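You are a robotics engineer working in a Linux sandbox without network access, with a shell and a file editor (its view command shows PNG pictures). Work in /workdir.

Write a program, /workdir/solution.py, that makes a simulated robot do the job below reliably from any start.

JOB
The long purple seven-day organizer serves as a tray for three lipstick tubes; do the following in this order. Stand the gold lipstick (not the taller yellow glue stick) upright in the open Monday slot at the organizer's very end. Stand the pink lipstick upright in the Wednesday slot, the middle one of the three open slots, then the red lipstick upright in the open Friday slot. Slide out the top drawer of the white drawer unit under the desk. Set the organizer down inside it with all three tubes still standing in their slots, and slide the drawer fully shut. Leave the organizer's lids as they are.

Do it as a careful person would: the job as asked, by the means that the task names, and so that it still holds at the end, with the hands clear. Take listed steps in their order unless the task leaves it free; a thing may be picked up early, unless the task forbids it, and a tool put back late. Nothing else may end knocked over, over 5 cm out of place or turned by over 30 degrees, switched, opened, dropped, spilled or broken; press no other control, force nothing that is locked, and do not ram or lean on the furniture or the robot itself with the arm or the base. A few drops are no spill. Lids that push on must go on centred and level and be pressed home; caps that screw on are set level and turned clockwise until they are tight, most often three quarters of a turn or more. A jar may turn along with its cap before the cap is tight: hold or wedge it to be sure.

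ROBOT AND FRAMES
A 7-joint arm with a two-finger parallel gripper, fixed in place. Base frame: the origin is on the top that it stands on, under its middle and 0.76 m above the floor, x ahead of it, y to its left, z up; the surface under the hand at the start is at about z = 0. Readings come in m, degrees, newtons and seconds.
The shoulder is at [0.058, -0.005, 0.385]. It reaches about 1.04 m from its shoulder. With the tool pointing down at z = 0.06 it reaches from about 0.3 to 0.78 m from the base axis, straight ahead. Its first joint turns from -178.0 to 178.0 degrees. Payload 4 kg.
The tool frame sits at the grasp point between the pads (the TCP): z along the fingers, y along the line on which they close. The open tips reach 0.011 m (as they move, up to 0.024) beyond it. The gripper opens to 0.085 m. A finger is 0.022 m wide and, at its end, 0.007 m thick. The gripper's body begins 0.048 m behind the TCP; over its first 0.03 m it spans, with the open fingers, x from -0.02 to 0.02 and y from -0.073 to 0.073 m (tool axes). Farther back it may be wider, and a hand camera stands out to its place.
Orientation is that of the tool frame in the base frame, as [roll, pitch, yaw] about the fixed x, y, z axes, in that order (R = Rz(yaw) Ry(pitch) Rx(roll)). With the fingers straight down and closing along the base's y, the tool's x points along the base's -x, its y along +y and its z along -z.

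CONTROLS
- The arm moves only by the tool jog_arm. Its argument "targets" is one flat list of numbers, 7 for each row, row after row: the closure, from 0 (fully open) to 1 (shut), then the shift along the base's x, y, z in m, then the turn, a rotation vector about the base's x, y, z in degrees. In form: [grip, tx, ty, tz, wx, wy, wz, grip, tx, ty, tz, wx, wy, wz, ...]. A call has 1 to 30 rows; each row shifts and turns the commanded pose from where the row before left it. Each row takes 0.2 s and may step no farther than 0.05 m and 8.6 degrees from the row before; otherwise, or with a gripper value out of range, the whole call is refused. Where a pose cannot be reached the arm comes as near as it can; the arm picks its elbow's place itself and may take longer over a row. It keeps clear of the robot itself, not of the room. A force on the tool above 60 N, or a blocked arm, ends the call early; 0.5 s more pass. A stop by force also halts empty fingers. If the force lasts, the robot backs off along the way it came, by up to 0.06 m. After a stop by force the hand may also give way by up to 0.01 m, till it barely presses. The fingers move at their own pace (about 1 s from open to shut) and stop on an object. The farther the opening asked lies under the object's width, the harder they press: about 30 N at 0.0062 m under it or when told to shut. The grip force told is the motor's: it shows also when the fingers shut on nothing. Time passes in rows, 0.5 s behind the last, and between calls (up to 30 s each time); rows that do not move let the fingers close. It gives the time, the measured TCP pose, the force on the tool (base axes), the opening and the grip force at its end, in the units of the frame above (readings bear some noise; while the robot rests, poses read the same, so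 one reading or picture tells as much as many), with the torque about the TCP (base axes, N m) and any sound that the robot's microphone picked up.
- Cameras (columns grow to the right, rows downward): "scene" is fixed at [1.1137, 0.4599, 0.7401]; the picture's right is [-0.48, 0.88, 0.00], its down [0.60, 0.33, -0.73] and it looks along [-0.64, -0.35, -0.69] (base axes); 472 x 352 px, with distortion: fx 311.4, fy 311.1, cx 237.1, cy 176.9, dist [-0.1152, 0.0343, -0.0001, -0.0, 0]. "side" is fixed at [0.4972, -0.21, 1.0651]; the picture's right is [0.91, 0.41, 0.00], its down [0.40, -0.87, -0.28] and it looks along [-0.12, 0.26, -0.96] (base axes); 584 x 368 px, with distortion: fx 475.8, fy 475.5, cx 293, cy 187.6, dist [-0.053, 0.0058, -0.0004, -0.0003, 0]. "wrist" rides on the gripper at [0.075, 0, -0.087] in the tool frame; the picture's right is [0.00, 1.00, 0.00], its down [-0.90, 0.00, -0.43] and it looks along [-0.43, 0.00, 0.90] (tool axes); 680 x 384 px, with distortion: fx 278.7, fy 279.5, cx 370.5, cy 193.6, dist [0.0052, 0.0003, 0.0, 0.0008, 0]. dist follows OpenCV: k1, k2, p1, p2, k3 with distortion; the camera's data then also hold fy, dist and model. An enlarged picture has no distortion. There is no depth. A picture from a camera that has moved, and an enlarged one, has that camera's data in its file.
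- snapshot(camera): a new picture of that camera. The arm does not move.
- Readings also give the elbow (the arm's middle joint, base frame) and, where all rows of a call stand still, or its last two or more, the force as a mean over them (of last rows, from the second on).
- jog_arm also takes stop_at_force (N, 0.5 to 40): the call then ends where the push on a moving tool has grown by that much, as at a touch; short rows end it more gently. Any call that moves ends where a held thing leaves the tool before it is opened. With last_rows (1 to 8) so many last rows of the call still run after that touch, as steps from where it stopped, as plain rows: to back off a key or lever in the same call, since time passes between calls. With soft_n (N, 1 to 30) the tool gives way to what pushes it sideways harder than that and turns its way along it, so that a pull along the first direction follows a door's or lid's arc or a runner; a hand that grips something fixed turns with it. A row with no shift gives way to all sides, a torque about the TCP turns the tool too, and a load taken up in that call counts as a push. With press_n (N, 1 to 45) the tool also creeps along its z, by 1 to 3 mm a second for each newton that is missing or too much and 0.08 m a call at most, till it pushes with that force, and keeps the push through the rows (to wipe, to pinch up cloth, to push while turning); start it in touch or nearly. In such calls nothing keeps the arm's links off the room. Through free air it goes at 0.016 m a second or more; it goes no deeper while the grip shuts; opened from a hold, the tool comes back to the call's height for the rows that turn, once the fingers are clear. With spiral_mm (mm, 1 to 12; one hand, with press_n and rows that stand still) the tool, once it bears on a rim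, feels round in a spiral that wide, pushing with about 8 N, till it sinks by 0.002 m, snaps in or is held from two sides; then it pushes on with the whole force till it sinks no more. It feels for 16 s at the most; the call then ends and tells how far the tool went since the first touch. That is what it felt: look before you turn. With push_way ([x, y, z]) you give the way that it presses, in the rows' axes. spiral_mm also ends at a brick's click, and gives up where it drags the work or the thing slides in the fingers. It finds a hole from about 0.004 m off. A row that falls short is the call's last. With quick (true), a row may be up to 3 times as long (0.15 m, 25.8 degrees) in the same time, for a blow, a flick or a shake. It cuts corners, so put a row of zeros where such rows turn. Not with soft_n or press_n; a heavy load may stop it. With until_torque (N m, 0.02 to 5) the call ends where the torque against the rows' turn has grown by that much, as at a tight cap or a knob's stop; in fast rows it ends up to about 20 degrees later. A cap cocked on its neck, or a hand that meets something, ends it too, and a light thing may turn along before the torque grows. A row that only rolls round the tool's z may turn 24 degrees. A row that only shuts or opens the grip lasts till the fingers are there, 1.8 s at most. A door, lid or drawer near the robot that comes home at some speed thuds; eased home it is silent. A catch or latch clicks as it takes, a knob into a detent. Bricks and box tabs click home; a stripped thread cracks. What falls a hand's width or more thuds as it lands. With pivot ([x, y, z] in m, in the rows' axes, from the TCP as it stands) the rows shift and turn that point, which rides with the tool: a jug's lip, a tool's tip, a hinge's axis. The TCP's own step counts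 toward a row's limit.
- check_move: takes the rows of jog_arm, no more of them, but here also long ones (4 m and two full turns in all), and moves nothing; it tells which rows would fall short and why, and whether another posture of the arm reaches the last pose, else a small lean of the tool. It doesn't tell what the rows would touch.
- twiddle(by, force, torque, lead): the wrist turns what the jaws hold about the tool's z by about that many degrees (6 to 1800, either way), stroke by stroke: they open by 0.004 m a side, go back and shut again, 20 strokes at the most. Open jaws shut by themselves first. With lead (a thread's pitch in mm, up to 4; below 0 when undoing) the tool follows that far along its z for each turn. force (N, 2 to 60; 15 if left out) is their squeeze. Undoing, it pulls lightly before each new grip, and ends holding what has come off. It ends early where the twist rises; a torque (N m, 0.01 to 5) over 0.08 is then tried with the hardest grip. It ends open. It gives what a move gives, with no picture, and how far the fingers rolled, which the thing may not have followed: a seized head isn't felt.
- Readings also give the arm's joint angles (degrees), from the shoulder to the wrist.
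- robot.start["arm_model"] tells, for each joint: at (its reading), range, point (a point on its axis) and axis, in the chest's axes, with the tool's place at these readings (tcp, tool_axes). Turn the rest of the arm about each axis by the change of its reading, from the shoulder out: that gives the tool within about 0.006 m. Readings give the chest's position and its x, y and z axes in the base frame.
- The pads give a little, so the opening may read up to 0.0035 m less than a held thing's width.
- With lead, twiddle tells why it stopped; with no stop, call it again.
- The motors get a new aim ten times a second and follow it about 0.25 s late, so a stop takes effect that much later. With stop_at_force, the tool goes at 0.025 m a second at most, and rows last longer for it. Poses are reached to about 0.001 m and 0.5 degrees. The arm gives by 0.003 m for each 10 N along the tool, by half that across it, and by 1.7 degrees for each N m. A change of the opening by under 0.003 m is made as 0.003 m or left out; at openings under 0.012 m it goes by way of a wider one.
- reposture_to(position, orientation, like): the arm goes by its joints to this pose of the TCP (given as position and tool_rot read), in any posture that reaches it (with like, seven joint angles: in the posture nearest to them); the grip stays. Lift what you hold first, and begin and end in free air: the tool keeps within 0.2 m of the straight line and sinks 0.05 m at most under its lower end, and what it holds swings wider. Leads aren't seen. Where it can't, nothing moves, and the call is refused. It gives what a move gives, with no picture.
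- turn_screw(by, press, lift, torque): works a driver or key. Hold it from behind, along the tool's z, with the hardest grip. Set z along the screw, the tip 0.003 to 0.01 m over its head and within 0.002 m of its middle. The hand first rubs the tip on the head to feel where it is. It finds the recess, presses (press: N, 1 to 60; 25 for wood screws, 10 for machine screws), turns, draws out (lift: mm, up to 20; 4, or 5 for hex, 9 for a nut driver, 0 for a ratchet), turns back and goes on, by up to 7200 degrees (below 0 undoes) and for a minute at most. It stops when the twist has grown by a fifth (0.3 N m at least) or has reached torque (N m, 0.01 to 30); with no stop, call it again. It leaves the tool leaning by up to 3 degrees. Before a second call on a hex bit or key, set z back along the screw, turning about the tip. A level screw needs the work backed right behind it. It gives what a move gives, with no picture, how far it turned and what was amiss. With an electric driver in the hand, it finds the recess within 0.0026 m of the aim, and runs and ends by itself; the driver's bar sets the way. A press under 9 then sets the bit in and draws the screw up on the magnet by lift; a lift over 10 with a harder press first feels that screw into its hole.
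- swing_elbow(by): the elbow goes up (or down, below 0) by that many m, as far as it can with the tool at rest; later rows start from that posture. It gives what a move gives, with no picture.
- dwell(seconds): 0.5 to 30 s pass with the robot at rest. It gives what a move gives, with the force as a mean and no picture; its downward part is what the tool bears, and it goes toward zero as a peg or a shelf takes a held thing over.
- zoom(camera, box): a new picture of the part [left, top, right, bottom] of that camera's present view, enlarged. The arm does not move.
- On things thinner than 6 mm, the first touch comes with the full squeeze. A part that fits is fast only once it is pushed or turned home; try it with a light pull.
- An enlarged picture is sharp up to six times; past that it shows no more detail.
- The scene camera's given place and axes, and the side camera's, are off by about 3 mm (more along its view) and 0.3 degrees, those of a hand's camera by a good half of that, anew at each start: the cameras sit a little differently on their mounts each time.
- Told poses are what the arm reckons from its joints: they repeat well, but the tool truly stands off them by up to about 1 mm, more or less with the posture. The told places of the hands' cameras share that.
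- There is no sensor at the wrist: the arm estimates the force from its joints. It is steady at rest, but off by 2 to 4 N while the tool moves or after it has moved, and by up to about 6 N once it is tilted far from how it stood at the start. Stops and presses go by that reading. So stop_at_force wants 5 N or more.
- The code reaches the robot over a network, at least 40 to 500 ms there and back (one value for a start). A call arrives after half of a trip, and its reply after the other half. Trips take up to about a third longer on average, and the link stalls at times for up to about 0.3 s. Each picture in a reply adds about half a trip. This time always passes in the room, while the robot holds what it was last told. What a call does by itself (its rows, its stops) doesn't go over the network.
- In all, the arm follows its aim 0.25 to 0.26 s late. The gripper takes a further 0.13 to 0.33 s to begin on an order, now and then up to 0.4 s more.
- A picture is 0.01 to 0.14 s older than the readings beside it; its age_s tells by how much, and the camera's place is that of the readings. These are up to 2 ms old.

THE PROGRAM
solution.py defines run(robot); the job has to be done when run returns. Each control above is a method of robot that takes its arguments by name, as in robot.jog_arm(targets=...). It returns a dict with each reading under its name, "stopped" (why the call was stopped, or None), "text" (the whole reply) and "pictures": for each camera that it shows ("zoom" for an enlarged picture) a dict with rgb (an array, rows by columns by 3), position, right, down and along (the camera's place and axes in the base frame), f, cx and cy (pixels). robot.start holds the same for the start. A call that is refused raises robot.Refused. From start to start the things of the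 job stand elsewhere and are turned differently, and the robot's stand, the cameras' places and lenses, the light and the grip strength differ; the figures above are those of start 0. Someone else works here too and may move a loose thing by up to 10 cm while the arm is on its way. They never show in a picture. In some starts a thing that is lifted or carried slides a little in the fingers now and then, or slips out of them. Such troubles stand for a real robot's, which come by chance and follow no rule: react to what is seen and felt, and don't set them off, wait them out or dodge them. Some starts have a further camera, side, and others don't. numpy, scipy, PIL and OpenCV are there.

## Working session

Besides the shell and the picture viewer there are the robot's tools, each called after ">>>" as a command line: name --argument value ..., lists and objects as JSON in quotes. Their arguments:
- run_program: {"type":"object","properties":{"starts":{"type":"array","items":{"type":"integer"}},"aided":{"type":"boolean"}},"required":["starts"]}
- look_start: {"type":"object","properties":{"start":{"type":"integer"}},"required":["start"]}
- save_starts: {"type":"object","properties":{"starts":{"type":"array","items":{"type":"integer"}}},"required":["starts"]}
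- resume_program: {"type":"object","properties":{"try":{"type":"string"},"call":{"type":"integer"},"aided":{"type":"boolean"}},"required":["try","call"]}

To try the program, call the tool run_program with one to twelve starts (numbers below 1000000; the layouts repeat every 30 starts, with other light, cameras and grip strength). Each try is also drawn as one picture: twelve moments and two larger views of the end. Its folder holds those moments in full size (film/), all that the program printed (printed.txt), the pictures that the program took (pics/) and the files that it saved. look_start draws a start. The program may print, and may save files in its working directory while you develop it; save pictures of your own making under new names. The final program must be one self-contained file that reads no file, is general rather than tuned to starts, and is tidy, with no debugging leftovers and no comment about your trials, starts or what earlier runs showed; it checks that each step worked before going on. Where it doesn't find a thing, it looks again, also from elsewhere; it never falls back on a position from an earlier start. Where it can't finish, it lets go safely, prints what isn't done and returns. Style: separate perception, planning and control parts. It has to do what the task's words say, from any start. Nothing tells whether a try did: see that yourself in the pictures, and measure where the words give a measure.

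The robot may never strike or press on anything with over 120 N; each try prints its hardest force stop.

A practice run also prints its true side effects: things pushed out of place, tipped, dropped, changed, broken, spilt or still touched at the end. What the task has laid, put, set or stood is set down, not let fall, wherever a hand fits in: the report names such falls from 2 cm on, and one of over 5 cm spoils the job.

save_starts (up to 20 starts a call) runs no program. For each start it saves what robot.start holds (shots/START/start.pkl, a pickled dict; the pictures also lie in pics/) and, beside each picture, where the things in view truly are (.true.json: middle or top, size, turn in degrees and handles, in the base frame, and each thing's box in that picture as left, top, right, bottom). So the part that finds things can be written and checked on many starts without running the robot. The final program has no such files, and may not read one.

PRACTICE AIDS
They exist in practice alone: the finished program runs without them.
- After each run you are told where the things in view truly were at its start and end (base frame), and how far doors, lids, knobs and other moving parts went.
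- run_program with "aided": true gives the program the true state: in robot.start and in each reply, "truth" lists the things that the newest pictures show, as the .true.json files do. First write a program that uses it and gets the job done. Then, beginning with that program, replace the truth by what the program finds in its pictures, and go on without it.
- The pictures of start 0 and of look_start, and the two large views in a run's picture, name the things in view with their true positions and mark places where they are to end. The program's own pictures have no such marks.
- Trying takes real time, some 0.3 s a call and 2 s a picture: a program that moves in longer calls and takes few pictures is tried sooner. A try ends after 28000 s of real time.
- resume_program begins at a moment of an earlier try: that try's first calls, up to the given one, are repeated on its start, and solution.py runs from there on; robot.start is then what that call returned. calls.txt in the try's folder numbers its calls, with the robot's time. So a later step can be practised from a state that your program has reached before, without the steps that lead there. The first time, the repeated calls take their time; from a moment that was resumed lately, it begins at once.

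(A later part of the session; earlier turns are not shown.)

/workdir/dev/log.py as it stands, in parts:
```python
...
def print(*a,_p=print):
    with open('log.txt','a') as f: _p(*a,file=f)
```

```bash
cd /workdir; cat parts/80_job.py
```

```text
# ------------------------------------------------------------------ control: the job

HAND_OVER, WIDE_OPEN = 0.145, 0.3


class Job:
    """The steps of the job. Each one checks its result and raises Trouble where it has gone wrong."""

    def __init__(self, robot):
        self.arm = Arm(robot)
        self.eye = Eye(robot, self.arm)
        self.world = World()
        self.done = False

    # -- getting about

    def way_to(self, goal):
        return route(self.world.room(), self.arm.aim, goal, hand_boxes(self.arm.width, self.world.load()))

    def travel(self, goal, speed=0.2):
        for pose in self.way_to(goal):
            self.arm.go(pose, speed)

    def straighten(self):
        """Lift the empty hand high up and bring the arm into its plain posture."""
        arm = self.arm
        home, joints = home_pose(arm.aim.p)
        for pose in self.way_to(Pose(home.p, arm.aim.R)):
            arm.move(pose)
        arm.reposture(home, joints)

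    def look_from(self, tool):
        self.travel(tool)
        return self.eye.look()

    def first_in_reach(self, tools, purpose, hover=0.0):
        """The first of the poses that the arm can get to, by way of a stop `hover` above it."""
        for tool in tools[:20]:
            if self.arm.reaches(*self.way_to(tool.shifted(hover * UP)), tool):
                return tool
        raise Trouble(f"there is no clear way to {purpose}")

    def look_at(self, point, yaws, leans=(0, 15, 30)):
        tools = close_views(self.world.room(), self.arm.aim, point, yaws, leans)
        return self.look_from(self.first_in_reach(tools, "a close look"))

    # -- keeping track of the things

    def places_to_search(self):
        world = self.world
        if world.tray:
            yield world.tray.p
        if world.drawer:
            yield world.drawer.at(0, -0.15, 0)
        for view in self.eye.fixed_views():
            tray = find_tray(view, world.levels())
            if tray:
                yield tray.p
        for way in (0, 30, -30, 65, -65):
            yield 0.55 * heading(way)

    def survey(self):
        """Look from high up, at one place after another, until the organizer, the edge and the tubes are known."""
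        world, found, all_views = self.world, None, []
        self.arm.open(0.02)
        for focus in self.places_to_search():
            self.straighten()
            views = [self.look_from(tool) for tool in lookouts(focus)]
            all_views += views
            found = next(filter(None, (find_tray(view, world.levels(), world.tray) for view in views)), found)
            world.tray = found or world.tray
            world.edge = world.edge or find_desk_edge(views, focus)
            for colour in world.waiting():
                tube, before = find_tube(views, colour, world.levels(), found), world.loose.get(colour)
                if tube and not (before and np.linalg.norm(tube_middle(tube) - tube_middle(before)) < 0.02):
                    world.loose[colour] = tube
            if found and world.edge and len(world.tubes()) == len(SLOTS):
                break
        else:
            raise Trouble("not all of the things are in sight")
        known = placed(TRAY, found) + [piece for tube in world.tubes().values() for piece in placed(TUBE, tube)]
        world.clutter = find_clutter(all_views + list(self.eye.fixed_views()), found.p, known, world.edge)
        for colour, tube in list(world.loose.items()):
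            world.note_tube(colour, tube)
            if colour in world.loose and not world.stands_free(tube):
                self.inspect_tube(colour)

    def track_tray(self, view):
        """Note where the view shows the organizer; returns how far that is from where it was."""
        world = self.world
        tray = find_tray(view, world.levels(), world.tray)
        if tray is None:
            raise Trouble("the organizer is not where it was")
        distance, angle = world.tray.gap(tray)
        world.tray = tray
        return distance + np.radians(angle) * TRAY_HALF_LENGTH

    def calibrate(self):
        """Measure the hand camera's offset by seeing the organizer from two sides."""
        tools, trays = [], []
        for side in (50, -50):
            self.track_tray(self.look_at(self.world.tray.p, [bearing(self.world.tray.p) + side]))
            tools.append(self.arm.pose)
            trays.append(self.world.tray)
        offset = camera_offset(tools, trays)
        if np.any(np.abs(offset) > [0.007, 0.006, 0.012]):
            raise Trouble("the organizer was not at the same place in two views")
        self.eye.offset, self.eye.calibrated = offset, True
        self.world.tray = trays[-1].shifted(-tools[-1].R @ offset)

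    def inspect_tray(self):
        """Look at the organizer from near by, and note which tubes stand in their slots."""
        world = self.world
        for _ in range(3):
            view = self.look_at(world.tray.p, (world.tray.yaw + 90, world.tray.yaw - 90))
            if self.track_tray(view) < 0.03:
                break
        for colour in [colour for colour in SLOTS if colour not in world.loose]:
            tube = tube_in_slot(view, world.tray, colour)
            if tube:
                world.note_tube(colour, tube)
            elif colour in world.seated:
                self.inspect_tube(colour)
        return view

    def inspect_tube(self, colour):
        """Measure a tube that may lie or lean from two sides, and tell its cap from its foot."""
        world, views = self.world, []
        middle = tube_middle(world.tubes()[colour])
        for side in (50, -50):
            view = self.look_at(middle - 0.03 * UP, bearing(middle) + side + np.array([0, 20, -20]), (0, 30))
            views.append(self.eye.zoom(view, middle, 0.13))
        tube = find_tube(views, colour, world.levels(), world.tray)
        if tube is None:
            world.forget_tube(colour)
            raise Trouble(f"the {colour} tube is not where it was")
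        tube = fit(views, TUBE, tube, colour, (0.003, 0.003, 0.003, 5, 5, 0), reach=0.003)
        world.note_tube(colour, cap_first(views[-1], tube, colour) if tube.tilt > 50 else tube)

    # -- the tubes

    def hover_over_tube(self, colour):
        """Bring the open hand over the tube, following it if it has been moved; returns the gripping pose."""
        world = self.world
        for _ in range(4):
            tube = world.loose[colour]
            openings = dict(tube_grips(world, colour))
            tool = self.first_in_reach(list(openings), f"the {colour} tube", 0.06)
            self.arm.open(openings[tool])
            seen = follow_tube(self.look_from(tool.shifted(0.06 * UP)), colour, tube)
            if seen is None:
                break
            world.loose[colour] = seen
            if seen.gap(tube)[0] < 0.007:
                return tool.shifted(seen.p - tube.p)
        world.forget_tube(colour)
        raise Trouble(f"the {colour} tube is not where it was")

    def take_tube(self, colour):
        arm, world = self.arm, self.world
        tool = self.hover_over_tube(colour)
        tube = world.loose.pop(colour)
        arm.go(tool.shifted(0.05 * UP), 0.05)
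        arm.go(tool, 0.025, stop_at_force=8)
        arm.grip(2 * TUBE_RADIUS, TUBE_SQUEEZE)
        world.held, world.grip = colour, arm.pose.inverse() @ tube
        world.grip.p[1] = 0.0
        arm.go(tool.shifted(0.04 * UP), 0.06)
        self.look_at_hold()

    def look_at_hold(self):
        """See whether the load has shifted between the fingers; returns the view."""
        view, tool, world = self.eye.look(), self.arm.pose, self.world
        expected = tool @ world.grip
        seen = held_tray(view, expected) if world.held == "tray" else held_tube(view, tool, world.held, expected)
        world.grip = tool.inverse() @ seen
        return view

    def release_tube(self):
        """Let go of the tube and wipe the pads down along it. Returns False, holding it again, if it clings."""
        arm, world = self.arm, self.world
        rest = arm.pose @ world.grip
        arm.open(RELEASE_OPENING)
        arm.move(arm.aim.shifted(-0.004 * UP), 0.012, stop_at_force=6)
        arm.go(arm.aim.shifted(0.035 * UP), 0.04)
        if tube_clings(self.eye.look(), arm.pose, arm.width, world.held, world.grip, rest):
            arm.grip(2 * TUBE_RADIUS, TUBE_SQUEEZE)
            return False
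        world.held = None
        arm.go(arm.aim.shifted(0.035 * UP), 0.06)
        return True

    def set_tube_aside(self):
        """Put the held tube on a free part of the desk."""
        arm, world = self.arm, self.world
        tool = self.first_in_reach(aside_poses(world.room(), world.edge, arm.aim, world.grip), "a free place", 0.04)
        self.travel(tool.shifted(0.04 * UP), 0.12)
        self.look_at_hold()
        colour, tube = world.held, arm.aim @ world.grip
        if tube.tilt < 50:
            arm.go(standing(arm.aim, world.grip, tube.p * [1, 1, 0] + 0.02 * UP), 0.05)
        arm.touch_down(0.05)
        tube = arm.pose @ world.grip
        if not self.release_tube():
            raise Trouble(f"the {colour} tube clings to a finger")
        world.loose[colour] = Pose(tube.p * [1, 1, 0]) if tube.tilt < 50 else tube

    def hover_over_slot(self, day):
        """Carry the held tube over its slot, following the organizer if it has been moved."""
        arm, world = self.arm, self.world
        for _ in range(4):
            tools = slot_poses(world.room(), arm.aim, world.grip, world.tray, day)
            tool = self.first_in_reach(tools, "the slot", 0.09)
            self.travel(tool.shifted(0.09 * UP), 0.12)
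            if self.track_tray(self.look_at_hold()) < 0.01:
                arm.go(standing(arm.aim, world.grip, slot_floor(world.tray, day) + 0.035 * UP), 0.06)
                if self.track_tray(self.look_at_hold()) < 0.006:
                    return
        raise Trouble("the organizer does not stay in one place")

    def insert_tube(self, colour):
        arm, world, day = self.arm, self.world, SLOTS[colour]
        for _ in range(3):
            self.hover_over_slot(day)
            arm.go(standing(arm.aim, world.grip, slot_floor(world.tray, day) + 0.024 * UP), 0.03)
            touched = arm.touch_down(0.05)
            self.track_tray(self.eye.look())
            tube = arm.pose @ world.grip
            if touched and foot_in_slot(world.tray, colour, tube) and self.release_tube():
                world.note_tube(colour, Pose(tube.p))
                return
            arm.go(arm.aim.shifted(0.05 * UP), 0.05)
        raise Trouble(f"the {colour} tube does not go into its slot")

    def seat_tube(self, colour):
        """Stand a tube in its slot, or on the desk first if it needs a better grip or its turn has not come."""
        self.take_tube(colour)
        if colour != self.world.waiting()[0] or not is_firm_grip(self.world.grip):
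            self.set_tube_aside()
            self.straighten()
            return
        self.insert_tube(colour)
        self.inspect_tray()
        if colour not in self.world.seated:
            raise Trouble(f"the {colour} tube is not standing in its slot")

    # -- the drawer

    def find_drawer(self):
        world = self.world
        self.arm.open(MAX_OPENING)
        for tool in front_views(world.edge, world.tray.p):
            views = [self.look_from(tool)]
            handle = find_top_handle(views[0], world.edge)
            if handle:
                views.append(self.look_from(drawer_view(Drawer(handle), 0.08)))
                for reach in (0.01, 0.004):
                    handle = fit(views, HANDLE, handle, "brass", (0.01, 0.01, 0.01, 0, 0, 2), reach)
                if drawer_travel(views[1], handle) is not None:
                    world.drawer = Drawer(handle)
                    return
        raise Trouble("the top drawer's handle is not in sight")

    def read_drawer(self):
        drawer = self.world.drawer
        for out in (0.08, 0.0):
            pulled = drawer_travel(self.look_from(drawer_view(drawer, out)), drawer.shut)
            if pulled is not None:
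                drawer.pulled = pulled
                return
        raise Trouble("the top drawer's handle is not in sight")

    def slide_drawer(self, way_in, width, target):
        """Grip the drawer and slide it until it stands out by `target`; the last bit home goes by feel."""
        arm, drawer = self.arm, self.world.drawer
        far, near, grip = way_in(drawer)
        begin, way = drawer.pulled, np.sign(target - drawer.pulled)
        arm.open(width + 0.02)
        self.travel(far)
        arm.go(near, 0.12)
        try:
            arm.go(grip, 0.025, stop_at_force=8)
            arm.grip(width)
            start = arm.pose.p
            for speed in (0.05, 0.03):
                left = way * (max(target, 0.015) - drawer.pulled)
                if left > 0.003:
                    arm.move(arm.aim.shifted(way * left * drawer.out), speed, loaded=True)
                    arm.check_hold()
                    drawer.pulled = begin + (arm.pose.p - start) @ drawer.out
            if target == 0:
                arm.move(arm.aim.shifted(-0.06 * drawer.out), 0.012, loaded=True, stop_at_force=12)
                drawer.pulled = begin + (arm.pose.p - start) @ drawer.out
        finally:
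            arm.move(arm.pose, 0.05)
            arm.open(width + 0.02)
            for pose, speed in zip(way_in(drawer)[1::-1], (0.05, 0.12)):
                arm.move(pose, speed)
        self.read_drawer()

    def open_drawer(self):
        """Start the drawer by its handle, then take it by its rim, which stays within reach."""
        if self.world.drawer is None:
            self.find_drawer()
        drawer = self.world.drawer
        if drawer.pulled < HAND_OVER - 0.02:
            self.slide_drawer(handle_grip, 2 * HANDLE_RADIUS, HAND_OVER)
        if HAND_OVER - 0.02 <= drawer.pulled < WIDE_OPEN - 0.02:
            self.slide_drawer(rim_grip, FRONT_THICKNESS, WIDE_OPEN)
        if drawer.pulled < WIDE_OPEN - 0.02:
            raise Trouble("the drawer has not come out far enough")

    def close_drawer(self):
        drawer = self.world.drawer
        if drawer.pulled > HAND_OVER + 0.01:
            self.slide_drawer(rim_grip, FRONT_THICKNESS, HAND_OVER - 0.01)
        if drawer.pulled <= HAND_OVER + 0.01:
            self.slide_drawer(handle_grip, 2 * HANDLE_RADIUS, 0.0)
        if drawer.pulled > 0.003:
            raise Trouble("the drawer is not shut")

    # -- the organizer

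    def tray_is_in_order(self):
        """Check the tubes, and press the Thursday lid shut again if the fingers have lifted it."""
        arm, world = self.arm, self.world
        for presses in range(3):
            view = self.inspect_tray()
            if len(world.seated) < len(SLOTS):
                return False
            if presses == 2 or lid_angle([view], world.tray, THURSDAY, world.tubes().values()) < 7:
                return True
            above, *sweep = lid_press(world.tray)
            arm.open(TRAY_OPENING)
            self.travel(above)
            for pose in sweep:
                if arm.move(pose, 0.015, stop_at_force=6):
                    break
            arm.go(arm.aim.shifted(0.08 * UP), 0.05)

    def find_spot(self):
        drawer = self.world.drawer
        view = self.look_from(drawer_view(drawer, -0.17))
        spots = ranked((20 * (1 - bareness(view, spot)) + 0.1 * k, spot) for k, spot in enumerate(drawer_spots(drawer)))
        if bareness(view, spots[0]) < 0.85:
            raise Trouble("there is no free place in the drawer")
        return spots[0]

    def take_tray(self):
        arm, world = self.arm, self.world
        arm.open(TRAY_OPENING)
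        for _ in range(4):
            tool = self.first_in_reach(tray_grips(world.room("tray"), world.tray), "the organizer", 0.09)
            if self.track_tray(self.look_from(tool.shifted(0.09 * UP))) < 0.006:
                break
        else:
            raise Trouble("the organizer does not stay in one place")
        tool = min(tray_grips(world.room("tray"), world.tray), key=lambda pose: pose.gap(tool)[1])
        arm.go(tool.shifted(0.085 * UP), 0.05)
        arm.go(tool, 0.025, stop_at_force=8)
        arm.grip(TRAY_GRIP_WIDTH)
        world.held, world.grip = "tray", arm.pose.inverse() @ world.tray
        arm.go(tool.shifted(0.03 * UP), 0.04)
        self.look_at_hold()
        sag, tip = (tool @ world.grip).gap(world.tray)
        if sag > 0.007 or tip > 6:
            raise Trouble("the organizer has slid in the fingers")

    def set_tray_down(self, spot):
        """Carry the held organizer to a place, either end first, and stand it there."""
        arm, world = self.arm, self.world
        ways = [spot.nudged([0, 0, 0.03, 0, 0, flip]) for flip in (0, 180)]
        above = min(ways, key=lambda pose: abs((pose @ world.grip.inverse()).roll))
        self.travel(above @ world.grip.inverse(), 0.08)
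        self.look_at_hold()
        if (arm.pose @ world.grip).tilt > 3:
            arm.go(above @ world.grip.inverse(), 0.03)
        if not arm.touch_down(0.05):
            raise Trouble("the organizer found nothing to stand on")
        tray = arm.pose @ world.grip
        world.tray, world.held = level_pose(*tray.p[:2], spot.p[2], tray.yaw), None
        arm.open(TRAY_OPENING)
        arm.go(arm.aim.shifted(0.1 * UP), 0.06)

    # -- the whole

    def step(self):
        """Do what is next."""
        world = self.world
        if world.edge is None or len(world.tubes()) < len(SLOTS):
            self.survey()
        elif not self.eye.calibrated:
            self.calibrate()
        elif world.waiting():
            self.seat_tube(next_tube(world))
        elif not world.stowed:
            self.open_drawer()
            spot = self.find_spot()
            self.straighten()
            if self.tray_is_in_order():
                self.take_tray()
                self.set_tray_down(spot)
        elif world.drawer.pulled < WIDE_OPEN - 0.02 or self.tray_is_in_order():
            self.close_drawer()
            self.done = True

    def let_go(self):
        """Put down what the hand still holds, open it and lift it clear."""
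        arm, world = self.arm, self.world
        arm.wait(1.0)
        if arm.holding:
            try:
                if world.held == "tray":
                    self.set_tray_down(world.tray)
                else:
                    self.set_tube_aside()
            except Trouble:
                if arm.holding:
                    arm.move(arm.aim.shifted(-0.3 * UP), 0.025, stop_at_force=6)
        opening = max(arm.width, (arm.gripped or 0.0) + 0.016)
        world.held = None
        arm.open(opening)
        arm.move(Pose([*arm.aim.p[:2], max(arm.aim.p[2], 0.16)], arm.aim.R), 0.06)

    def recover(self):
        self.let_go()
        if self.world.drawer:
            self.read_drawer()
        self.straighten()
        if self.world.tray and not (self.world.stowed and self.world.drawer.pulled < WIDE_OPEN - 0.02):
            try:
                self.inspect_tray()
            except Trouble:
                self.survey()

    def undone(self):
        world = self.world
        steps = [f"standing the {colour} tube in its slot" for colour in world.waiting()]
        steps += [] if world.tray and world.stowed else ["putting the organizer in the drawer"]
        return ", ".join(steps + ["shutting the drawer on it"])


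def run(robot):
    job, troubles, upset = Job(robot), 0, False
    for _ in range(40):
        try:
            if upset:
                job.recover()
            else:
                job.step()
            upset = False
        except (Trouble, robot.Refused) as trouble:
            print(f"Trouble: {trouble}")
            troubles, upset = troubles + 1, True
        if job.done:
            print("The job is done.")
            return
        if troubles > 10:
            break
    job.let_go()
    print(f"Not done: {job.undone()}.")
```

```bash
cd /workdir; cat mont.py; cat > dev/pm.py <<'E'
import sys,glob,cv2,numpy as np
run=sys.argv[1]; cols=int(sys.argv[2]); sc=float(sys.argv[3]); ims=[]
for k in sys.argv[4:]:
    for f in sorted(glob.glob(f'/workdir/runs/{run}/pics/{int(k):03d}_*.png')):
        im=cv2.imread(f); im=cv2.resize(im,(int(680*sc),int(384*sc))) 
        cv2.putText(im,f.split('/')[-1],(5,18),0,0.6,(0,255,255),2); ims.append(im)
while len(ims)%cols: ims.append(ims[0]*0)
cv2.imwrite('/tmp/a.png',np.vstack([np.hstack(ims[i:i+cols]) for i in range(0,len(ims),cols)]))
E
python3 dev/pm.py 027_start176 3 0.8 138 144 149 151 154 159 164 168 171 190 207 209 217 221 222 226 227 232
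```

```text
import sys
from PIL import Image, ImageDraw
def mont(files,out,cols,scale=1,labels=None):
    ims=[Image.open(f).convert('RGB') if isinstance(f,str) else Image.fromarray(f) for f in files]
    w=int(max(i.width for i in ims)*scale);h=int(max(i.height for i in ims)*scale)
    rows=(len(ims)+cols-1)//cols
    M=Image.new('RGB',(w*cols,h*rows))
    for k,i in enumerate(ims):
        i=i.resize((int(i.width*scale),int(i.height*scale)),Image.LANCZOS)
        ImageDraw.Draw(i).text((3,3),str(labels[k]) if labels else (files[k][-40:] if isinstance(files[k],str) else str(k)),fill=(0,255,0))
        M.paste(i,((k%cols)*w,(k//cols)*h))
    M.save(out)
if __name__=='__main__':
    mont(sys.argv[4:],sys.argv[1],int(sys.argv[2]),float(sys.argv[3]))
```

View /tmp/a.png

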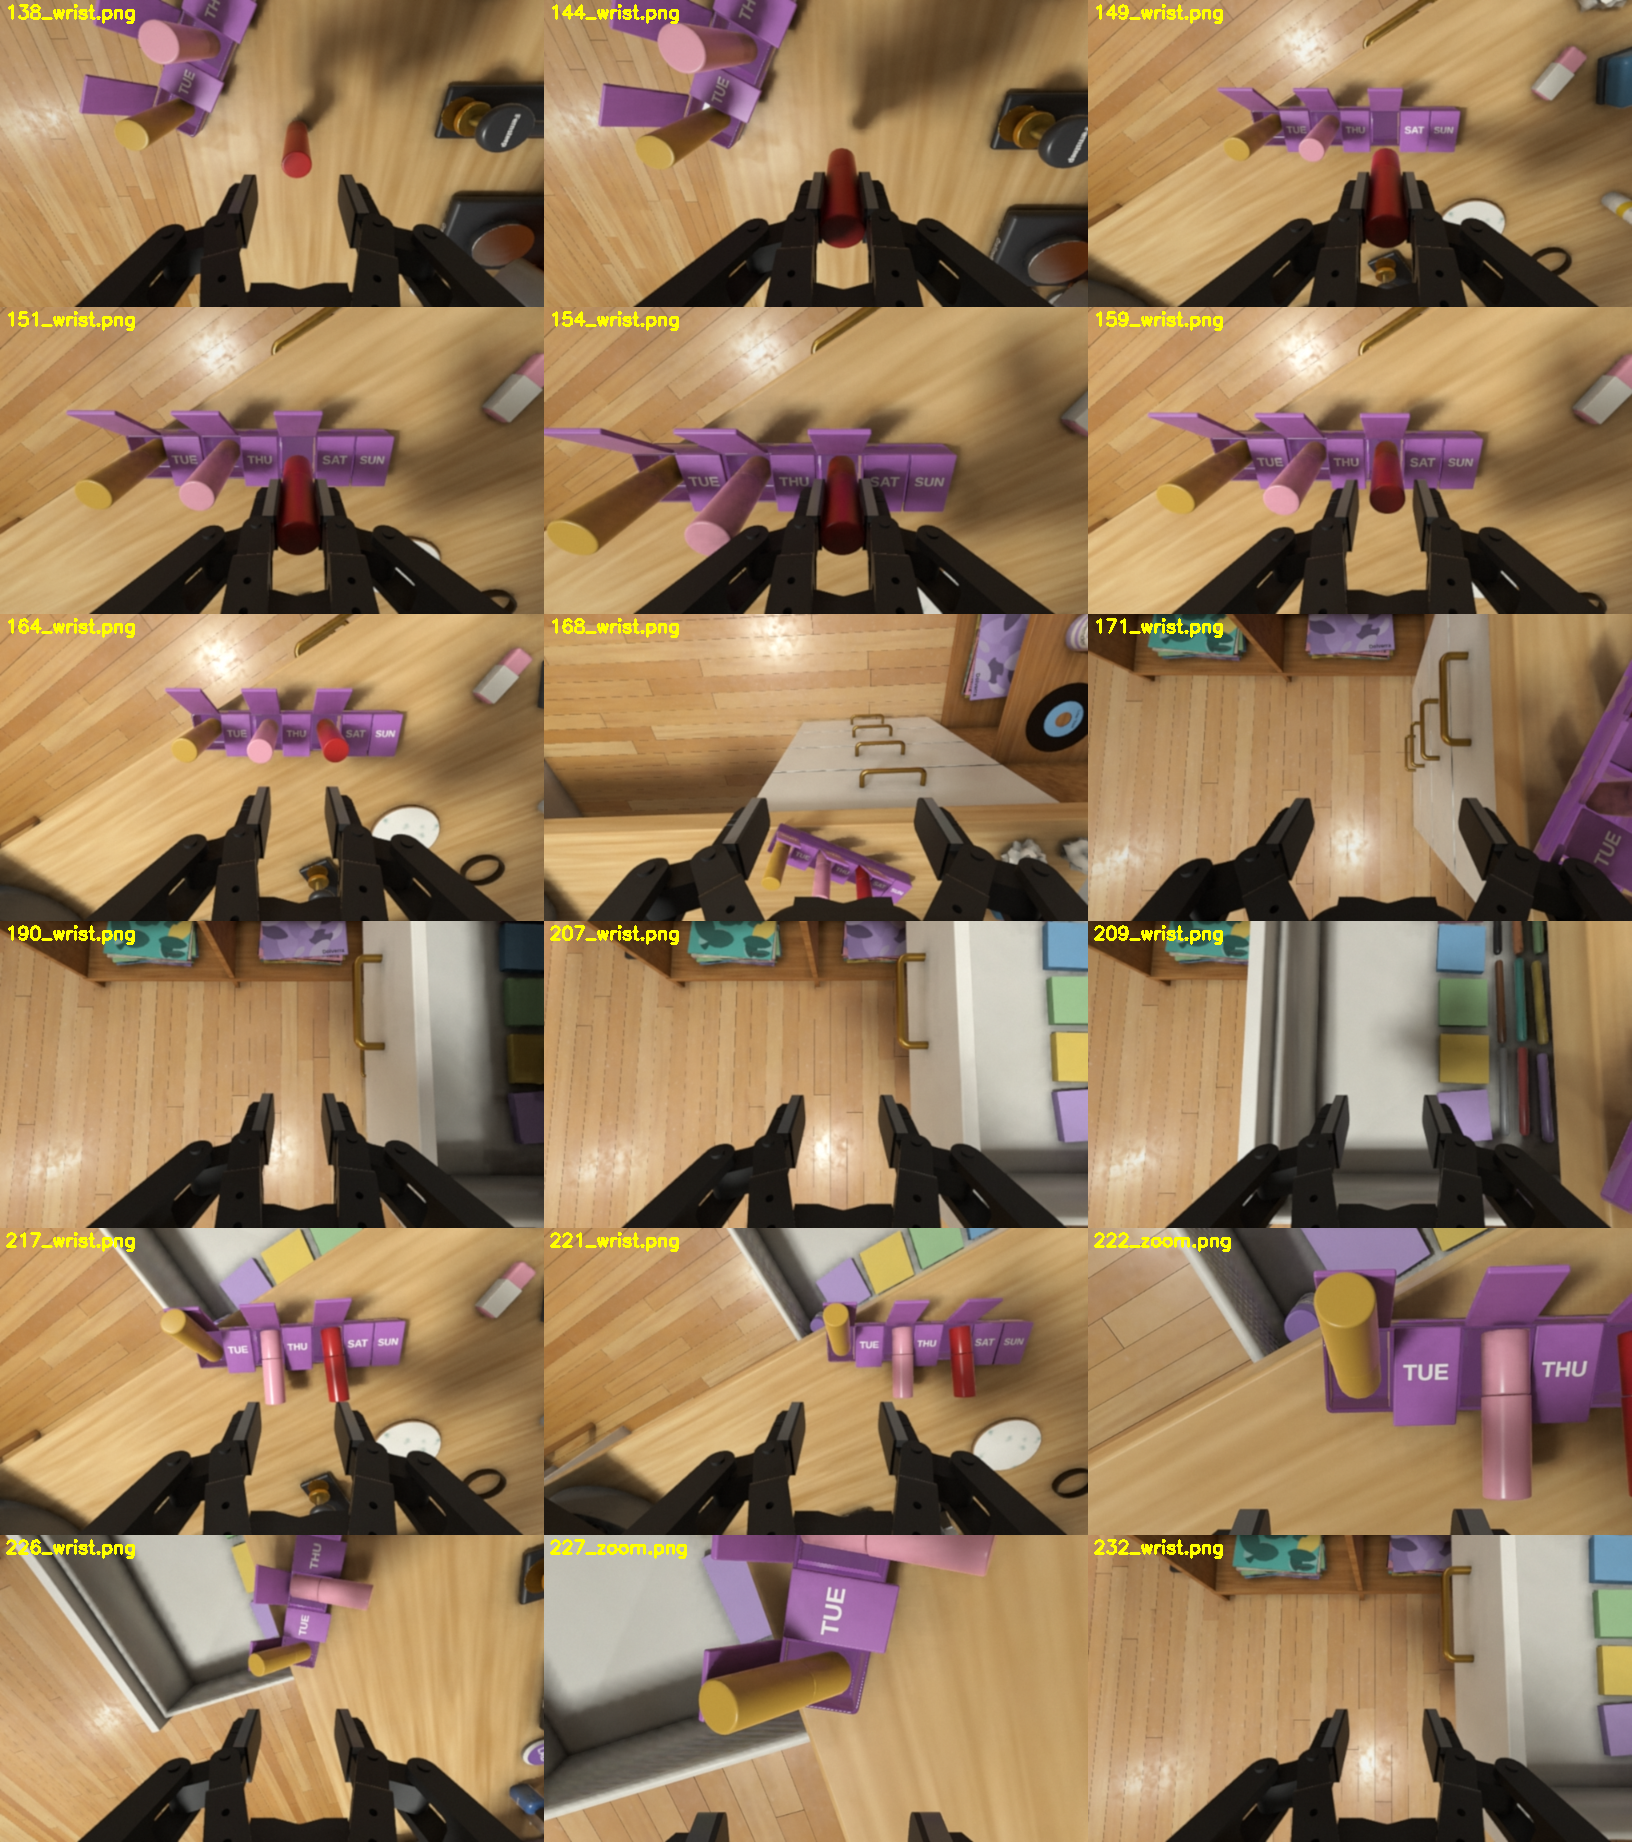

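```bash
cd /workdir; python3 - <<'E'
import cv2,numpy as np
ims=[]
for f in ['06_193s','07_266s','08_332s']:
    im=cv2.imread(f'runs/027_start176/film/{f}.png'); print(im.shape)
    h,w=im.shape[:2]
    ims.append(cv2.resize(im[int(h*.25):int(h*.85),int(w*.2):int(w*.75)],None,fx=2.2,fy=2.2,interpolation=cv2.INTER_CUBIC))
cv2.imwrite('/tmp/a.png',np.hstack(ims))
E
cat runs/027_start176/pics/209_wrist.json; cat runs/027_start176/pics/207_wrist.json;  cat runs/027_start176/pics/217_wrist.json; cat parts/45_plan.py
```

```text
(400, 640, 3)
(400, 640, 3)
(400, 640, 3)
{"position": [0.5946, 0.2726, 0.1411], "right": [0.0066, -1.0, -0.0001], "down": [-0.9969, -0.0066, -0.0785], "along": [0.0785, 0.0006, -0.9969], "f": 278.7, "cx": 370.5, "cy": 193.6, "fy": 279.5, "dist": [0.0052, 0.0003, 0.0, 0.0008, 0], "model": "radial", "age_s": 0.045}{"position": [0.5944, 0.5217, 0.1408], "right": [-0.0013, -1.0, -0.0004], "down": [-0.9969, 0.0014, -0.0788], "along": [0.0788, 0.0003, -0.9969], "f": 278.7, "cx": 370.5, "cy": 193.6, "fy": 279.5, "dist": [0.0052, 0.0003, 0.0, 0.0008, 0], "model": "radial", "age_s": 0.02}{"position": [0.6463, 0.1245, 0.2392], "right": [0.865, -0.5018, 0.0035], "down": [-0.4532, -0.7782, 0.4349], "along": [-0.2154, -0.3777, -0.9005], "f": 278.7, "cx": 370.5, "cy": 193.6, "fy": 279.5, "dist": [0.0052, 0.0003, 0.0, 0.0008, 0], "model": "radial", "age_s": 0.033}# ------------------------------------------------------------------ planning: poses and routes

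# Where to grip a tube, best first: how far from its foot, and how far out on the pads.
GRIP_PLACES = [(height, out) for out in (0.012, 0.018) for height in (0.046, 0.056, 0.037, 0.064, 0.028)]
TUBE_OPENINGS, RELEASE_OPENING, TUBE_SQUEEZE = (0.05, 0.04, 0.033, 0.029), 0.034, 0.008
TRAY_OPENING, TRAY_GRIP_WIDTH = 0.066, 0.046


def strain(tool):
    """How awkward a pose is for the arm; infinite out of its range."""
    wrist = tool.apply([0, 0, -WRIST_TO_TCP])
    span = np.hypot(np.hypot(*wrist[:2]) - SHOULDER_OUT, wrist[2] - SHOULDER_Z)
    spare = min(span - WRIST_NEAREST, WRIST_FARTHEST - span)
    if spare < 0 or abs(tool.roll) > 145:
        return np.inf
    return 50 * max(0.0, 0.025 - spare) + (tool.roll / 130) ** 4


def ranked(options):
    """The plans of (cost, plan) pairs that can be done, cheapest first."""
    return [plan for cost, plan in sorted(options, key=lambda option: option[0]) if np.isfinite(cost)]


def descent(tool):
    return [tool.shifted(height * UP) for height in (0.0, 0.015, 0.035, 0.06)]


def between(here, goal, share):
    """A pose on the straight way; the hand turns the way round that keeps the last joint in range."""
    spin = goal.roll - here.roll + wrap(bearing(goal.p) - bearing(here.p))
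    part = here.toward(Pose(goal.p, turn(UP, -spin) @ goal.R), share)
    return Pose(part.p, turn(UP, share * spin) @ part.R)


def route(room, here, goal, boxes):
    """Waypoints up, across and down, crossing as low as leaves room to spare."""
    options = []
    for z in max(here.p[2], goal.p[2]) + np.arange(0.0, 0.45, 0.02):
        first, second = (Pose([*pose.p[:2], z], pose.R) for pose in (here, goal))
        distance, angle = first.gap(second)
        shares = np.linspace(0, 1, 3 + int(distance / 0.02 + angle / 10))
        risk = room.risk([between(first, second, share) for share in shares], boxes, margin=0.025)
        corners = [corner for corner, end in ((first, here), (second, goal)) if z > end.p[2] + 0.003]
        options.append((risk + 25 * z, corners + [goal]))
        if risk == 0 or z > 0.3:
            break
    return min(reversed(options), key=lambda option: option[0])[1]


def home_pose(near):
    """A pose high in the air, and joint angles in the middle of their ranges that reach it."""
    way = bearing(near)
    return Pose(0.5 * heading(way) + 0.35 * UP, tool_axes(way)), [way, 23.0, 0.0, 86.0, 0.0, 71.0, 0.0]


def camera_at(eye, yaw, lean=0.0):
    """The tool pose that puts the hand's camera at a point."""
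    axes = tool_axes(yaw, lean)
    return Pose(eye - axes @ CAMERA_PLACE, axes)


def lookouts(focus):
    """Tool poses high over the desk, far enough apart to tell depth."""
    way, radius = bearing(focus), np.clip(np.hypot(*focus[:2]), 0.55, 0.7)
    return [camera_at((radius + ahead) * heading(way) + aside * heading(way + 90) + 0.45 * UP, way, 20.0)
            for ahead, aside in ((-0.04, 0.1), (-0.06, -0.1), (-0.24, 0.0))]


def close_views(room, here, point, yaws, leans):
    """Tool poses that show a point from near by, best first. With a lean of 15 the camera is right over it."""
    options = []
    for yaw, lean, height in itertools.product(yaws, leans, (0.24, 0.28)):
        tool = camera_at(point + (0.065 - 0.005 * lean) * heading(yaw) + height * UP, yaw, lean)
        effort = lean / 15 + 25 * height + abs(tool.roll - here.roll) / 120 + strain(tool)
        options.append((effort + room.risk([tool], hand_boxes(MAX_OPENING)), tool))
    return ranked(options)


def tube_grip(room, tube, angle, swing, place=GRIP_PLACES[0]):
    """The tool pose that grips a tube from its cap's end, turned about its axis and swung away from it."""
    axis = tube.R[:, 2]
    y = turn(axis, angle) @ tube.R[:, 1]
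    z = turn(y, swing) @ -axis
    tool = Pose(tube.apply([0, 0, place[0]]) - place[1] * z, np.column_stack([np.cross(y, z), y, z]))
    tips = tool.apply(box((-FINGER_WIDTH / 2, FINGER_WIDTH / 2), (-0.025, 0.025), [tip_reach(2 * TUBE_RADIUS)]))
    return tool.shifted(max(0.0, room.ground(tool.p) + 0.002 - tips[:, 2].min()) * UP)


def tube_grips(world, colour):
    """(tool pose, opening) pairs for a tube, best first. Those that can go on to its slot are preferred."""
    room, tube, slot = world.room(colour), world.loose[colour], slot_floor(world.tray, SLOTS[colour])
    swings = (0, 15, -15, 30, -30, 45, -45, 60, -60, 75, -75, 90, -90)
    options = []
    for choice, place in enumerate(GRIP_PLACES):
        if min([cost for cost, _ in options], default=np.inf) < 3 + choice:
            break
        for angle, swing in itertools.product(range(0, 360, 15), swings):
            tool = tube_grip(room, tube, angle, swing, place)
            skew = abs(tool.R[2, 1])
            if skew > 0.4 or tool.tilt < (130 if tube.tilt > 50 else 145):
                continue
            at_slot = Pose(slot + 0.1 * UP, tool_axes(bearing(slot), abs(swing)))
            cost = strain(tool) + min(strain(at_slot), 8.0) + abs(swing) / 15 + (swing / 45) ** 4
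            cost += 30 * max(0.0, skew - 0.15) + (3 + 0.5 * choice) * (choice > 0)
            cost += room.risk([tool], hand_boxes(2 * TUBE_RADIUS), margin=0.003)
            for rank, opening in enumerate(TUBE_OPENINGS if np.isfinite(cost) else ()):
                risk = room.risk(descent(tool), hand_boxes(opening))
                options.append((cost + 0.4 * rank + risk, (tool, opening)))
                if risk == 0:
                    break
    return ranked(options)


def next_tube(world):
    """The tube to move next: one that has fallen on the organizer and can be gripped, else the first that waits."""
    strays = [colour for colour in reversed(world.waiting()) if world.rests_on_tray(world.loose[colour])]
    return next((colour for colour in strays if tube_grips(world, colour)), world.waiting()[0])


def slant_cost(room, tube):
    """How hard it is to take a lying tube at half a right angle, from where it can be stood up."""
    tube = Pose(tube.p, axes_along(tube.R[:, 2]))
    tools = [tube_grip(room, tube, angle, swing) for angle in (0, 180) for swing in (45, -45)]
    costs = [strain(tool.shifted(0.06 * UP)) + strain(tool) + room.risk([tool], hand_boxes(TUBE_OPENINGS[1]), 0.025)
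             for tool in tools if tool.tilt > 90]
    return min(costs + [20.0])


def is_firm_grip(grip):
    """Whether a tube sits deep and straight enough in the fingers to be stood between the open lids."""
    return grip.tilt > 143 and grip.apply([0, 0, TUBE_LENGTH])[2] < -0.005


def standing(tool, grip, foot):
    """The tool pose that holds the tube upright with its foot at a point; `grip` is the tube in the tool frame."""
    tube = tool @ grip
    return Pose(foot, tube.R if tube.tilt < 7 else turn_onto(tube.R[:, 2], UP) @ tube.R) @ grip.inverse()


def set_downs(room, tool, point, dislike):
    """(cost, tool pose) for each turn of a releasing pose about the upright through a point."""
    tools = [Pose(point, turn(UP, angle)) @ tool.shifted(-point) for angle in range(0, 360, 15)]
    return [(strain(tool) + dislike(tool) + room.risk(descent(tool), hand_boxes(RELEASE_OPENING)), tool)
            for tool in tools if np.isfinite(strain(tool))]


def slot_poses(room, tool, grip, tray, day):
    """Ways to stand the held tube in a slot. The camera sees the organizer best from a long side."""
    foot = slot_floor(tray, day)
    return ranked(set_downs(room, standing(tool, grip, foot), foot, lambda pose: 2 * abs(pose.R[:, 0] @ tray.R[:, 0])))


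def free_spots(room, edge, near):
    """A few places on the desk's top with much free space around them."""
    steps = np.arange(-0.3, 0.301, 0.03)
    spots = near * [1, 1, 0] + box(steps, steps, [0.0])
    spots = spots[(edge.local(spots)[:, 1] < -0.08) & (abs(np.linalg.norm(spots, axis=1) - 0.53) < 0.15)]
    space = cKDTree(np.vstack([room.solid, room.clutter])).query(spots + 0.02 * UP)[0]
    costs = np.linalg.norm(spots - near * [1, 1, 0], axis=1) - 6 * np.minimum(space, 0.09)
    return spots[np.argsort(np.where(space > 0.03, costs, np.inf))[:6]]


def aside_poses(room, edge, tool, grip):
    """Ways to put the held tube on the desk for a better grip: standing, or else lying within easy reach."""
    tube, stand, lay = tool @ grip, [], []
    for spot in free_spots(room, edge, tool.p):
        stand += set_downs(room, standing(tool, grip, spot), spot, lambda pose: 0.0)
        if tube.tilt > 50:
            level = Pose(spot + TUBE_RADIUS * UP, turn_onto(tube.R[:, 2], tube.R[:, 2] * [1, 1, 0]) @ tube.R)
            flat = level.nudged([0, 0, -TUBE_LENGTH / 2, 0, 0, 0]) @ grip.inverse()
            lay += set_downs(room, flat.shifted(0.002 * UP), spot, lambda pose: slant_cost(room, pose @ grip))
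    return ranked(stand)[:10] + ranked(lay)[:10]


def tray_grips(room, tray):
    """Tool poses that straddle the organizer at its middle, between two tubes and two open lids."""
    tools = [Pose(tray.apply([0, -0.002, 0.024]), tool_axes(tray.yaw + flip)) for flip in (0, 180)]
    return ranked((strain(tool) + abs(tool.roll) / 90 + room.risk(descent(tool), hand_boxes(TRAY_OPENING)), tool)
                  for tool in tools)


def lid_press(tray):
    """Waypoints on which one open finger's tip sweeps the Thursday lid shut."""
    axes = tool_axes(min((tray.yaw, tray.yaw + 180), key=lambda yaw: abs(wrap(yaw - bearing(tray.p)))))
    return [Pose(tray.apply([0, y + TRAY_OPENING / 2, z + tip_reach(TRAY_OPENING)]), axes)
            for y, z in ((-0.005, 0.1), (-0.005, 0.064), (-0.013, 0.05), (-0.013, 0.019))]


def front_views(edge, near):
    """Tool poses that look back at what is under the desk's edge."""
    foot = edge.apply([edge.local(near)[0], 0.2, 0.24])
    tools = [camera_at(foot + step * along_edge(edge), bearing(edge.R[:, 1])) for step in (0.0, -0.1, 0.1, -0.25)]
    return [tool for tool in tools if np.isfinite(strain(tool))]


def drawer_view(drawer, out):
    """The tool pose that looks along the drawer's front from above, `out` in front of its handle."""
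    return camera_at(drawer.at(-0.12, out, 0.28), bearing(drawer.along), 30.0)


def handle_grip(drawer):
    """The way in to the handle, ending at the grip; the hand slants along the desk to stay in reach."""
    z = -np.cos(np.radians(44)) * drawer.out - np.sin(np.radians(44)) * UP
    y = np.cross(z, drawer.along)
    axes = turn(y, 54) @ np.column_stack([drawer.along, y, z])
    grip = Pose(drawer.at(-0.025, 0, 0) - 0.008 * axes[:, 2], axes)
    near = grip.shifted(-0.06 * z - 0.02 * drawer.along)
    return near.shifted(0.13 * UP + 0.05 * drawer.out - 0.04 * drawer.along), near, grip


def rim_grip(drawer):
    """The way in to the upper rim of the drawer's front, ending at the grip."""
    point = drawer.at(-0.13, -HANDLE_STANDOFF - FRONT_THICKNESS / 2, RIM_Z - 0.002)
    grip = Pose(point, tool_axes(bearing(drawer.along), 20.0))
    return grip.shifted(0.12 * UP + 0.03 * drawer.out), grip.shifted(0.04 * UP), grip


def drawer_spots(drawer):
    """Poses for the organizer on the open drawer's floor, best first."""
    return [Pose(drawer.at(along, out, DRAWER_FLOOR_Z), turn(UP, bearing(drawer.along)))
            for along in (-0.1, -0.05, 0.0, 0.05) for out in (-0.175, -0.155)]
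```

View /tmp/a.png

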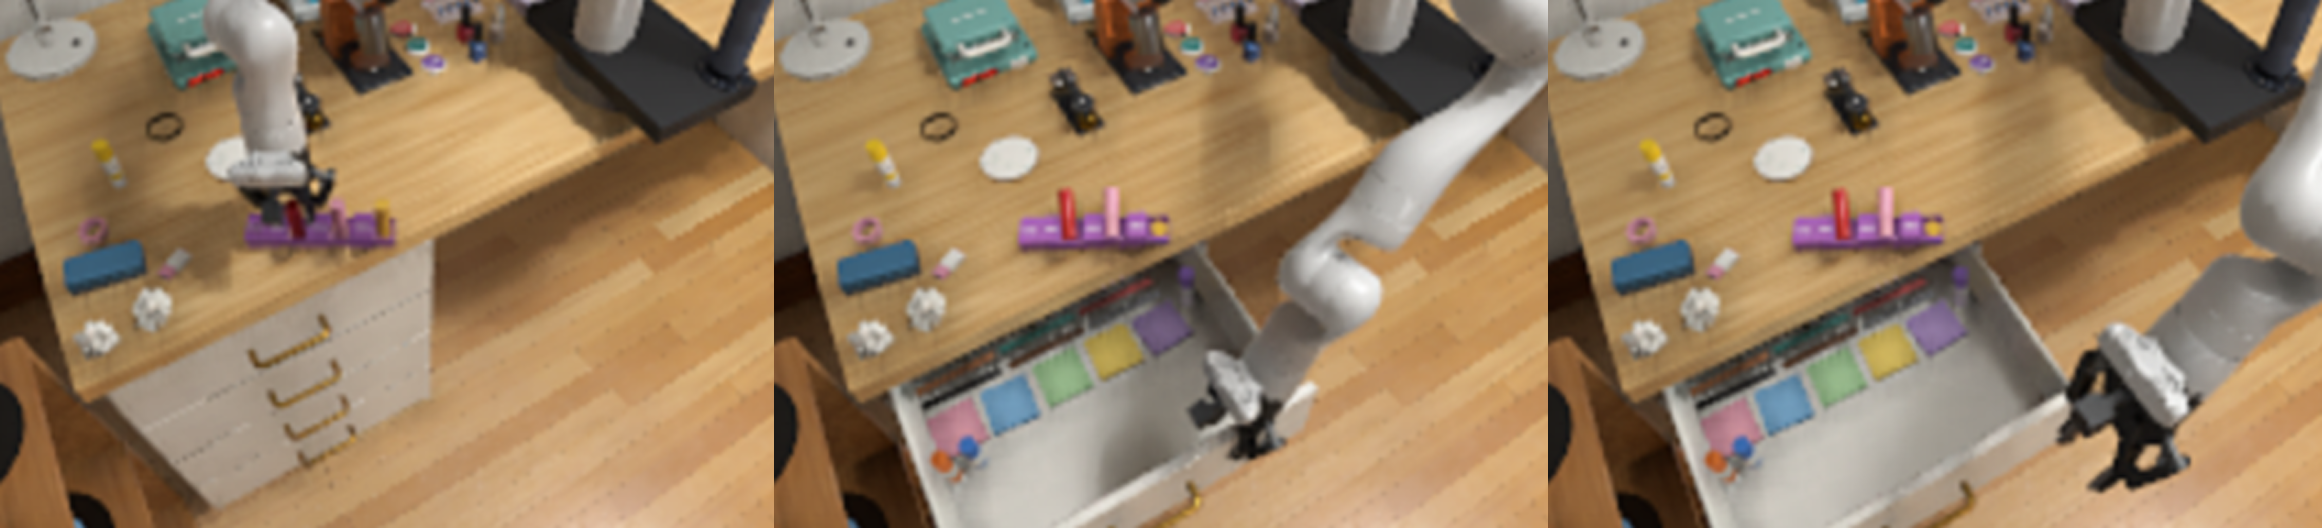

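```bash
cd /workdir; cat runs/027_start176/pics/168_wrist.json; echo; cat runs/027_start176/pics/171_wrist.json; echo;  cat runs/027_start176/pics/190_wrist.json; echo; sed -n 125,162p runs/027_start176/calls.txt; python3 dev/pm.py 027_start176 1 1.7 168 171; cat parts/40_world.py
```

```text
{"position": [0.6241, 0.334, 0.2385], "right": [0.9992, -0.0401, -0.0037], "down": [-0.0345, -0.8995, 0.4356], "along": [-0.0207, -0.4351, -0.9002], "f": 278.7, "cx": 370.5, "cy": 193.6, "fy": 279.5, "dist": [0.0052, 0.0003, 0.0, 0.0008, 0], "model": "radial", "age_s": 0.031}
{"position": [0.5975, 0.2253, 0.1439], "right": [-0.0004, -1.0, 0.0104], "down": [-0.9965, -0.0006, -0.0838], "along": [0.0838, -0.0103, -0.9964], "f": 278.7, "cx": 370.5, "cy": 193.6, "fy": 279.5, "dist": [0.0052, 0.0003, 0.0, 0.0008, 0], "model": "radial", "age_s": 0.041}
{"position": [0.5947, 0.3677, 0.1407], "right": [0.003, -1.0, -0.0011], "down": [-0.9967, -0.0028, -0.0814], "along": [0.0814, 0.0013, -0.9967], "f": 278.7, "cx": 370.5, "cy": 193.6, "fy": 279.5, "dist": [0.0052, 0.0003, 0.0, 0.0008, 0], "model": "radial", "age_s": 0.019}
125 185.6 s jog_arm
126 185.7 s snapshot
127 187.7 s jog_arm
128 191.2 s jog_arm
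129 191.4 s snapshot
130 193.3 s jog_arm
131 194.7 s jog_arm
132 196.8 s jog_arm
133 196.9 s snapshot
134 198.7 s jog_arm
135 198.8 s check_move
136 199.9 s jog_arm
137 201.2 s jog_arm
138 201.3 s snapshot
139 203.7 s jog_arm
140 205.9 s jog_arm
141 206.1 s snapshot
142 210.3 s jog_arm
143 212.2 s jog_arm
144 212.4 s snapshot
145 214.8 s jog_arm
146 216.3 s jog_arm
147 218.7 s jog_arm
148 220.2 s jog_arm
149 222.4 s jog_arm
150 226.1 s jog_arm
151 227.8 s jog_arm
152 231.8 s jog_arm
153 233.5 s jog_arm
154 235.0 s jog_arm
155 236.9 s jog_arm
156 239.4 s jog_arm
157 241.8 s jog_arm
158 244.3 s jog_arm
159 245.3 s jog_arm
160 245.5 s snapshot
161 247.4 s jog_arm
162 248.5 s jog_arm
# ------------------------------------------------------------------ planning: what is known of the work place

def along_edge(edge):
    """The direction along a front edge that leads away from the robot."""
    return edge.R[:, 0] * np.sign(edge.R[:, 0] @ edge.p)


class Drawer:
    """The top drawer, placed by where its handle is when it is shut."""

    def __init__(self, handle):
        self.shut = handle
        self.along, self.out = along_edge(handle), handle.R[:, 1]
        self.floor = handle.p[2] + DRAWER_FLOOR_Z
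        self.pulled = 0.0

    def at(self, along, out, up):
        """A point given from the middle of the handle as it stands now."""
        return self.shut.p + along * self.along + (out + self.pulled) * self.out + up * UP

    def walls(self):
        ends, heights = (-DRAWER_HALF_WIDTH, DRAWER_HALF_WIDTH), (DRAWER_FLOOR_Z, RIM_Z)
        front = box(ends, (-HANDLE_STANDOFF - FRONT_THICKNESS, -HANDLE_STANDOFF), heights)
        sides = [box((end, end * 1.05), (-0.4, -HANDLE_STANDOFF), heights) for end in ends]
        handle = self.shut.shifted(self.pulled * self.out)
        return handle.apply(np.vstack([dotted(wall, 0.015) for wall in [front] + sides]))


class World:
    """Where the things were last seen. `held` is a tube's colour or "tray", `grip` its pose in the tool frame."""

    def __init__(self):
        self.tray = self.edge = self.drawer = None
        self.held = self.grip = None
        self.loose = {}
        self.seated = {}
        self.clutter = np.zeros((0, 3))

    @property
    def stowed(self):
        return self.tray.p[2] < -0.05

    def tubes(self):
        """The pose of each tube that isn't in the hand; seated ones ride with the organizer."""
        return {**self.loose, **{colour: self.tray @ tube for colour, tube in self.seated.items()}}

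    def waiting(self):
        """The colours of the tubes that are still to be stood in their slots, in the job's order."""
        return [colour for colour in SLOTS if colour not in self.seated]

    def forget_tube(self, colour):
        self.loose.pop(colour, None)
        self.seated.pop(colour, None)

    def note_tube(self, colour, tube):
        """Keep a tube's pose, as seated if it stands upright in its slot."""
        self.forget_tube(colour)
        if tube.tilt < 8 and foot_in_slot(self.tray, colour, tube):
            self.seated[colour] = self.tray.inverse() @ tube
        else:
            self.loose[colour] = tube

    def stands_free(self, tube):
        """Whether a tube simply stands on the desk, away from the organizer."""
        beside = np.any(np.abs(self.tray.local(tube.p)[:2]) > [TRAY_HALF_LENGTH, TRAY_HALF_WIDTH])
        return bool(tube.tilt < 1 and abs(tube.p[2]) < 0.002 and beside)

    def rests_on_tray(self, tube):
        return bool(self.tray.local(tube_middle(tube))[2] > 0.018 and not self.stands_free(tube))

    def levels(self):
        return [0.0] + ([self.drawer.floor] if self.drawer and self.drawer.pulled > 0.1 else [])

    def ground(self, points):
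        """The height of what lies under the points: the desk's top, or beyond its edge the lowest level."""
        lowest = self.drawer.floor if self.drawer else FLOOR_Z
        return np.where(self.edge.local(points)[..., 1] < 0, 0.0, lowest) if self.edge else 0.0

    def load(self):
        """Points of what the hand carries, in the tool frame, or None."""
        return self.held and self.grip.apply(TRAY_POINTS if self.held == "tray" else TUBE_POINTS)

    def room(self, without=None):
        """The obstacles for the hand, leaving out what it holds or is about to take."""
        without = without or self.held
        tubes = self.loose if without == "tray" else self.tubes()
        solid = [tube.apply(TUBE_POINTS) for colour, tube in tubes.items() if colour != without]
        if self.tray and without != "tray":
            solid.append(self.tray.apply(TRAY_POINTS))
        if self.drawer:
            solid.append(self.drawer.walls())
        return Room(np.vstack(solid + [np.zeros((0, 3))]), self.clutter, self.ground)


def hand_boxes(opening, load=None):
    """The hand's boxes in the tool frame, and one more around the points of a load."""
    around_load = [] if load is None else [np.column_stack([load.min(0), load.max(0)])]
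    return np.array(finger_boxes(opening) + HAND_BOXES + around_load)


class Room:
    """What the hand keeps clear of: the ground, solid points, and clutter that may or may not be there."""

    def __init__(self, solid, clutter, ground):
        self.solid, self.clutter, self.ground = solid, clutter, ground

    @staticmethod
    def _gaps(tool, boxes, points):
        local = tool.local(points)
        local = local[np.all((local > boxes[..., 0].min(0) - 0.03) & (local < boxes[..., 1].max(0) + 0.03), 1)]
        outside = np.maximum(boxes[:, None, :, 0] - local, local - boxes[:, None, :, 1]).clip(0)
        return np.sqrt((outside ** 2).sum(2).min(0))

    def risk(self, tools, boxes, margin=0.012):
        """0 if the boxes have the margin to spare in all the poses, infinite if they would touch something."""
        corners = np.vstack([box(*ranges) for ranges in boxes])
        behind_tips = corners[:, 2] < -0.045
        least, crowd = margin, 0
        for tool in tools:
            points = tool.apply(corners)
            heights = points[:, 2] - self.ground(points)
            least = min(self._gaps(tool, boxes, self.solid).min(initial=least), heights[behind_tips].min())
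            if least < 0.001 or heights.min() < 0:
                return np.inf
            crowd = max(crowd, np.sum((1 - self._gaps(tool, boxes, self.clutter) / margin).clip(0) ** 2))
        return 6.0 * (1 - least / margin) ** 2 + 1.5 * np.sqrt(crowd)
```

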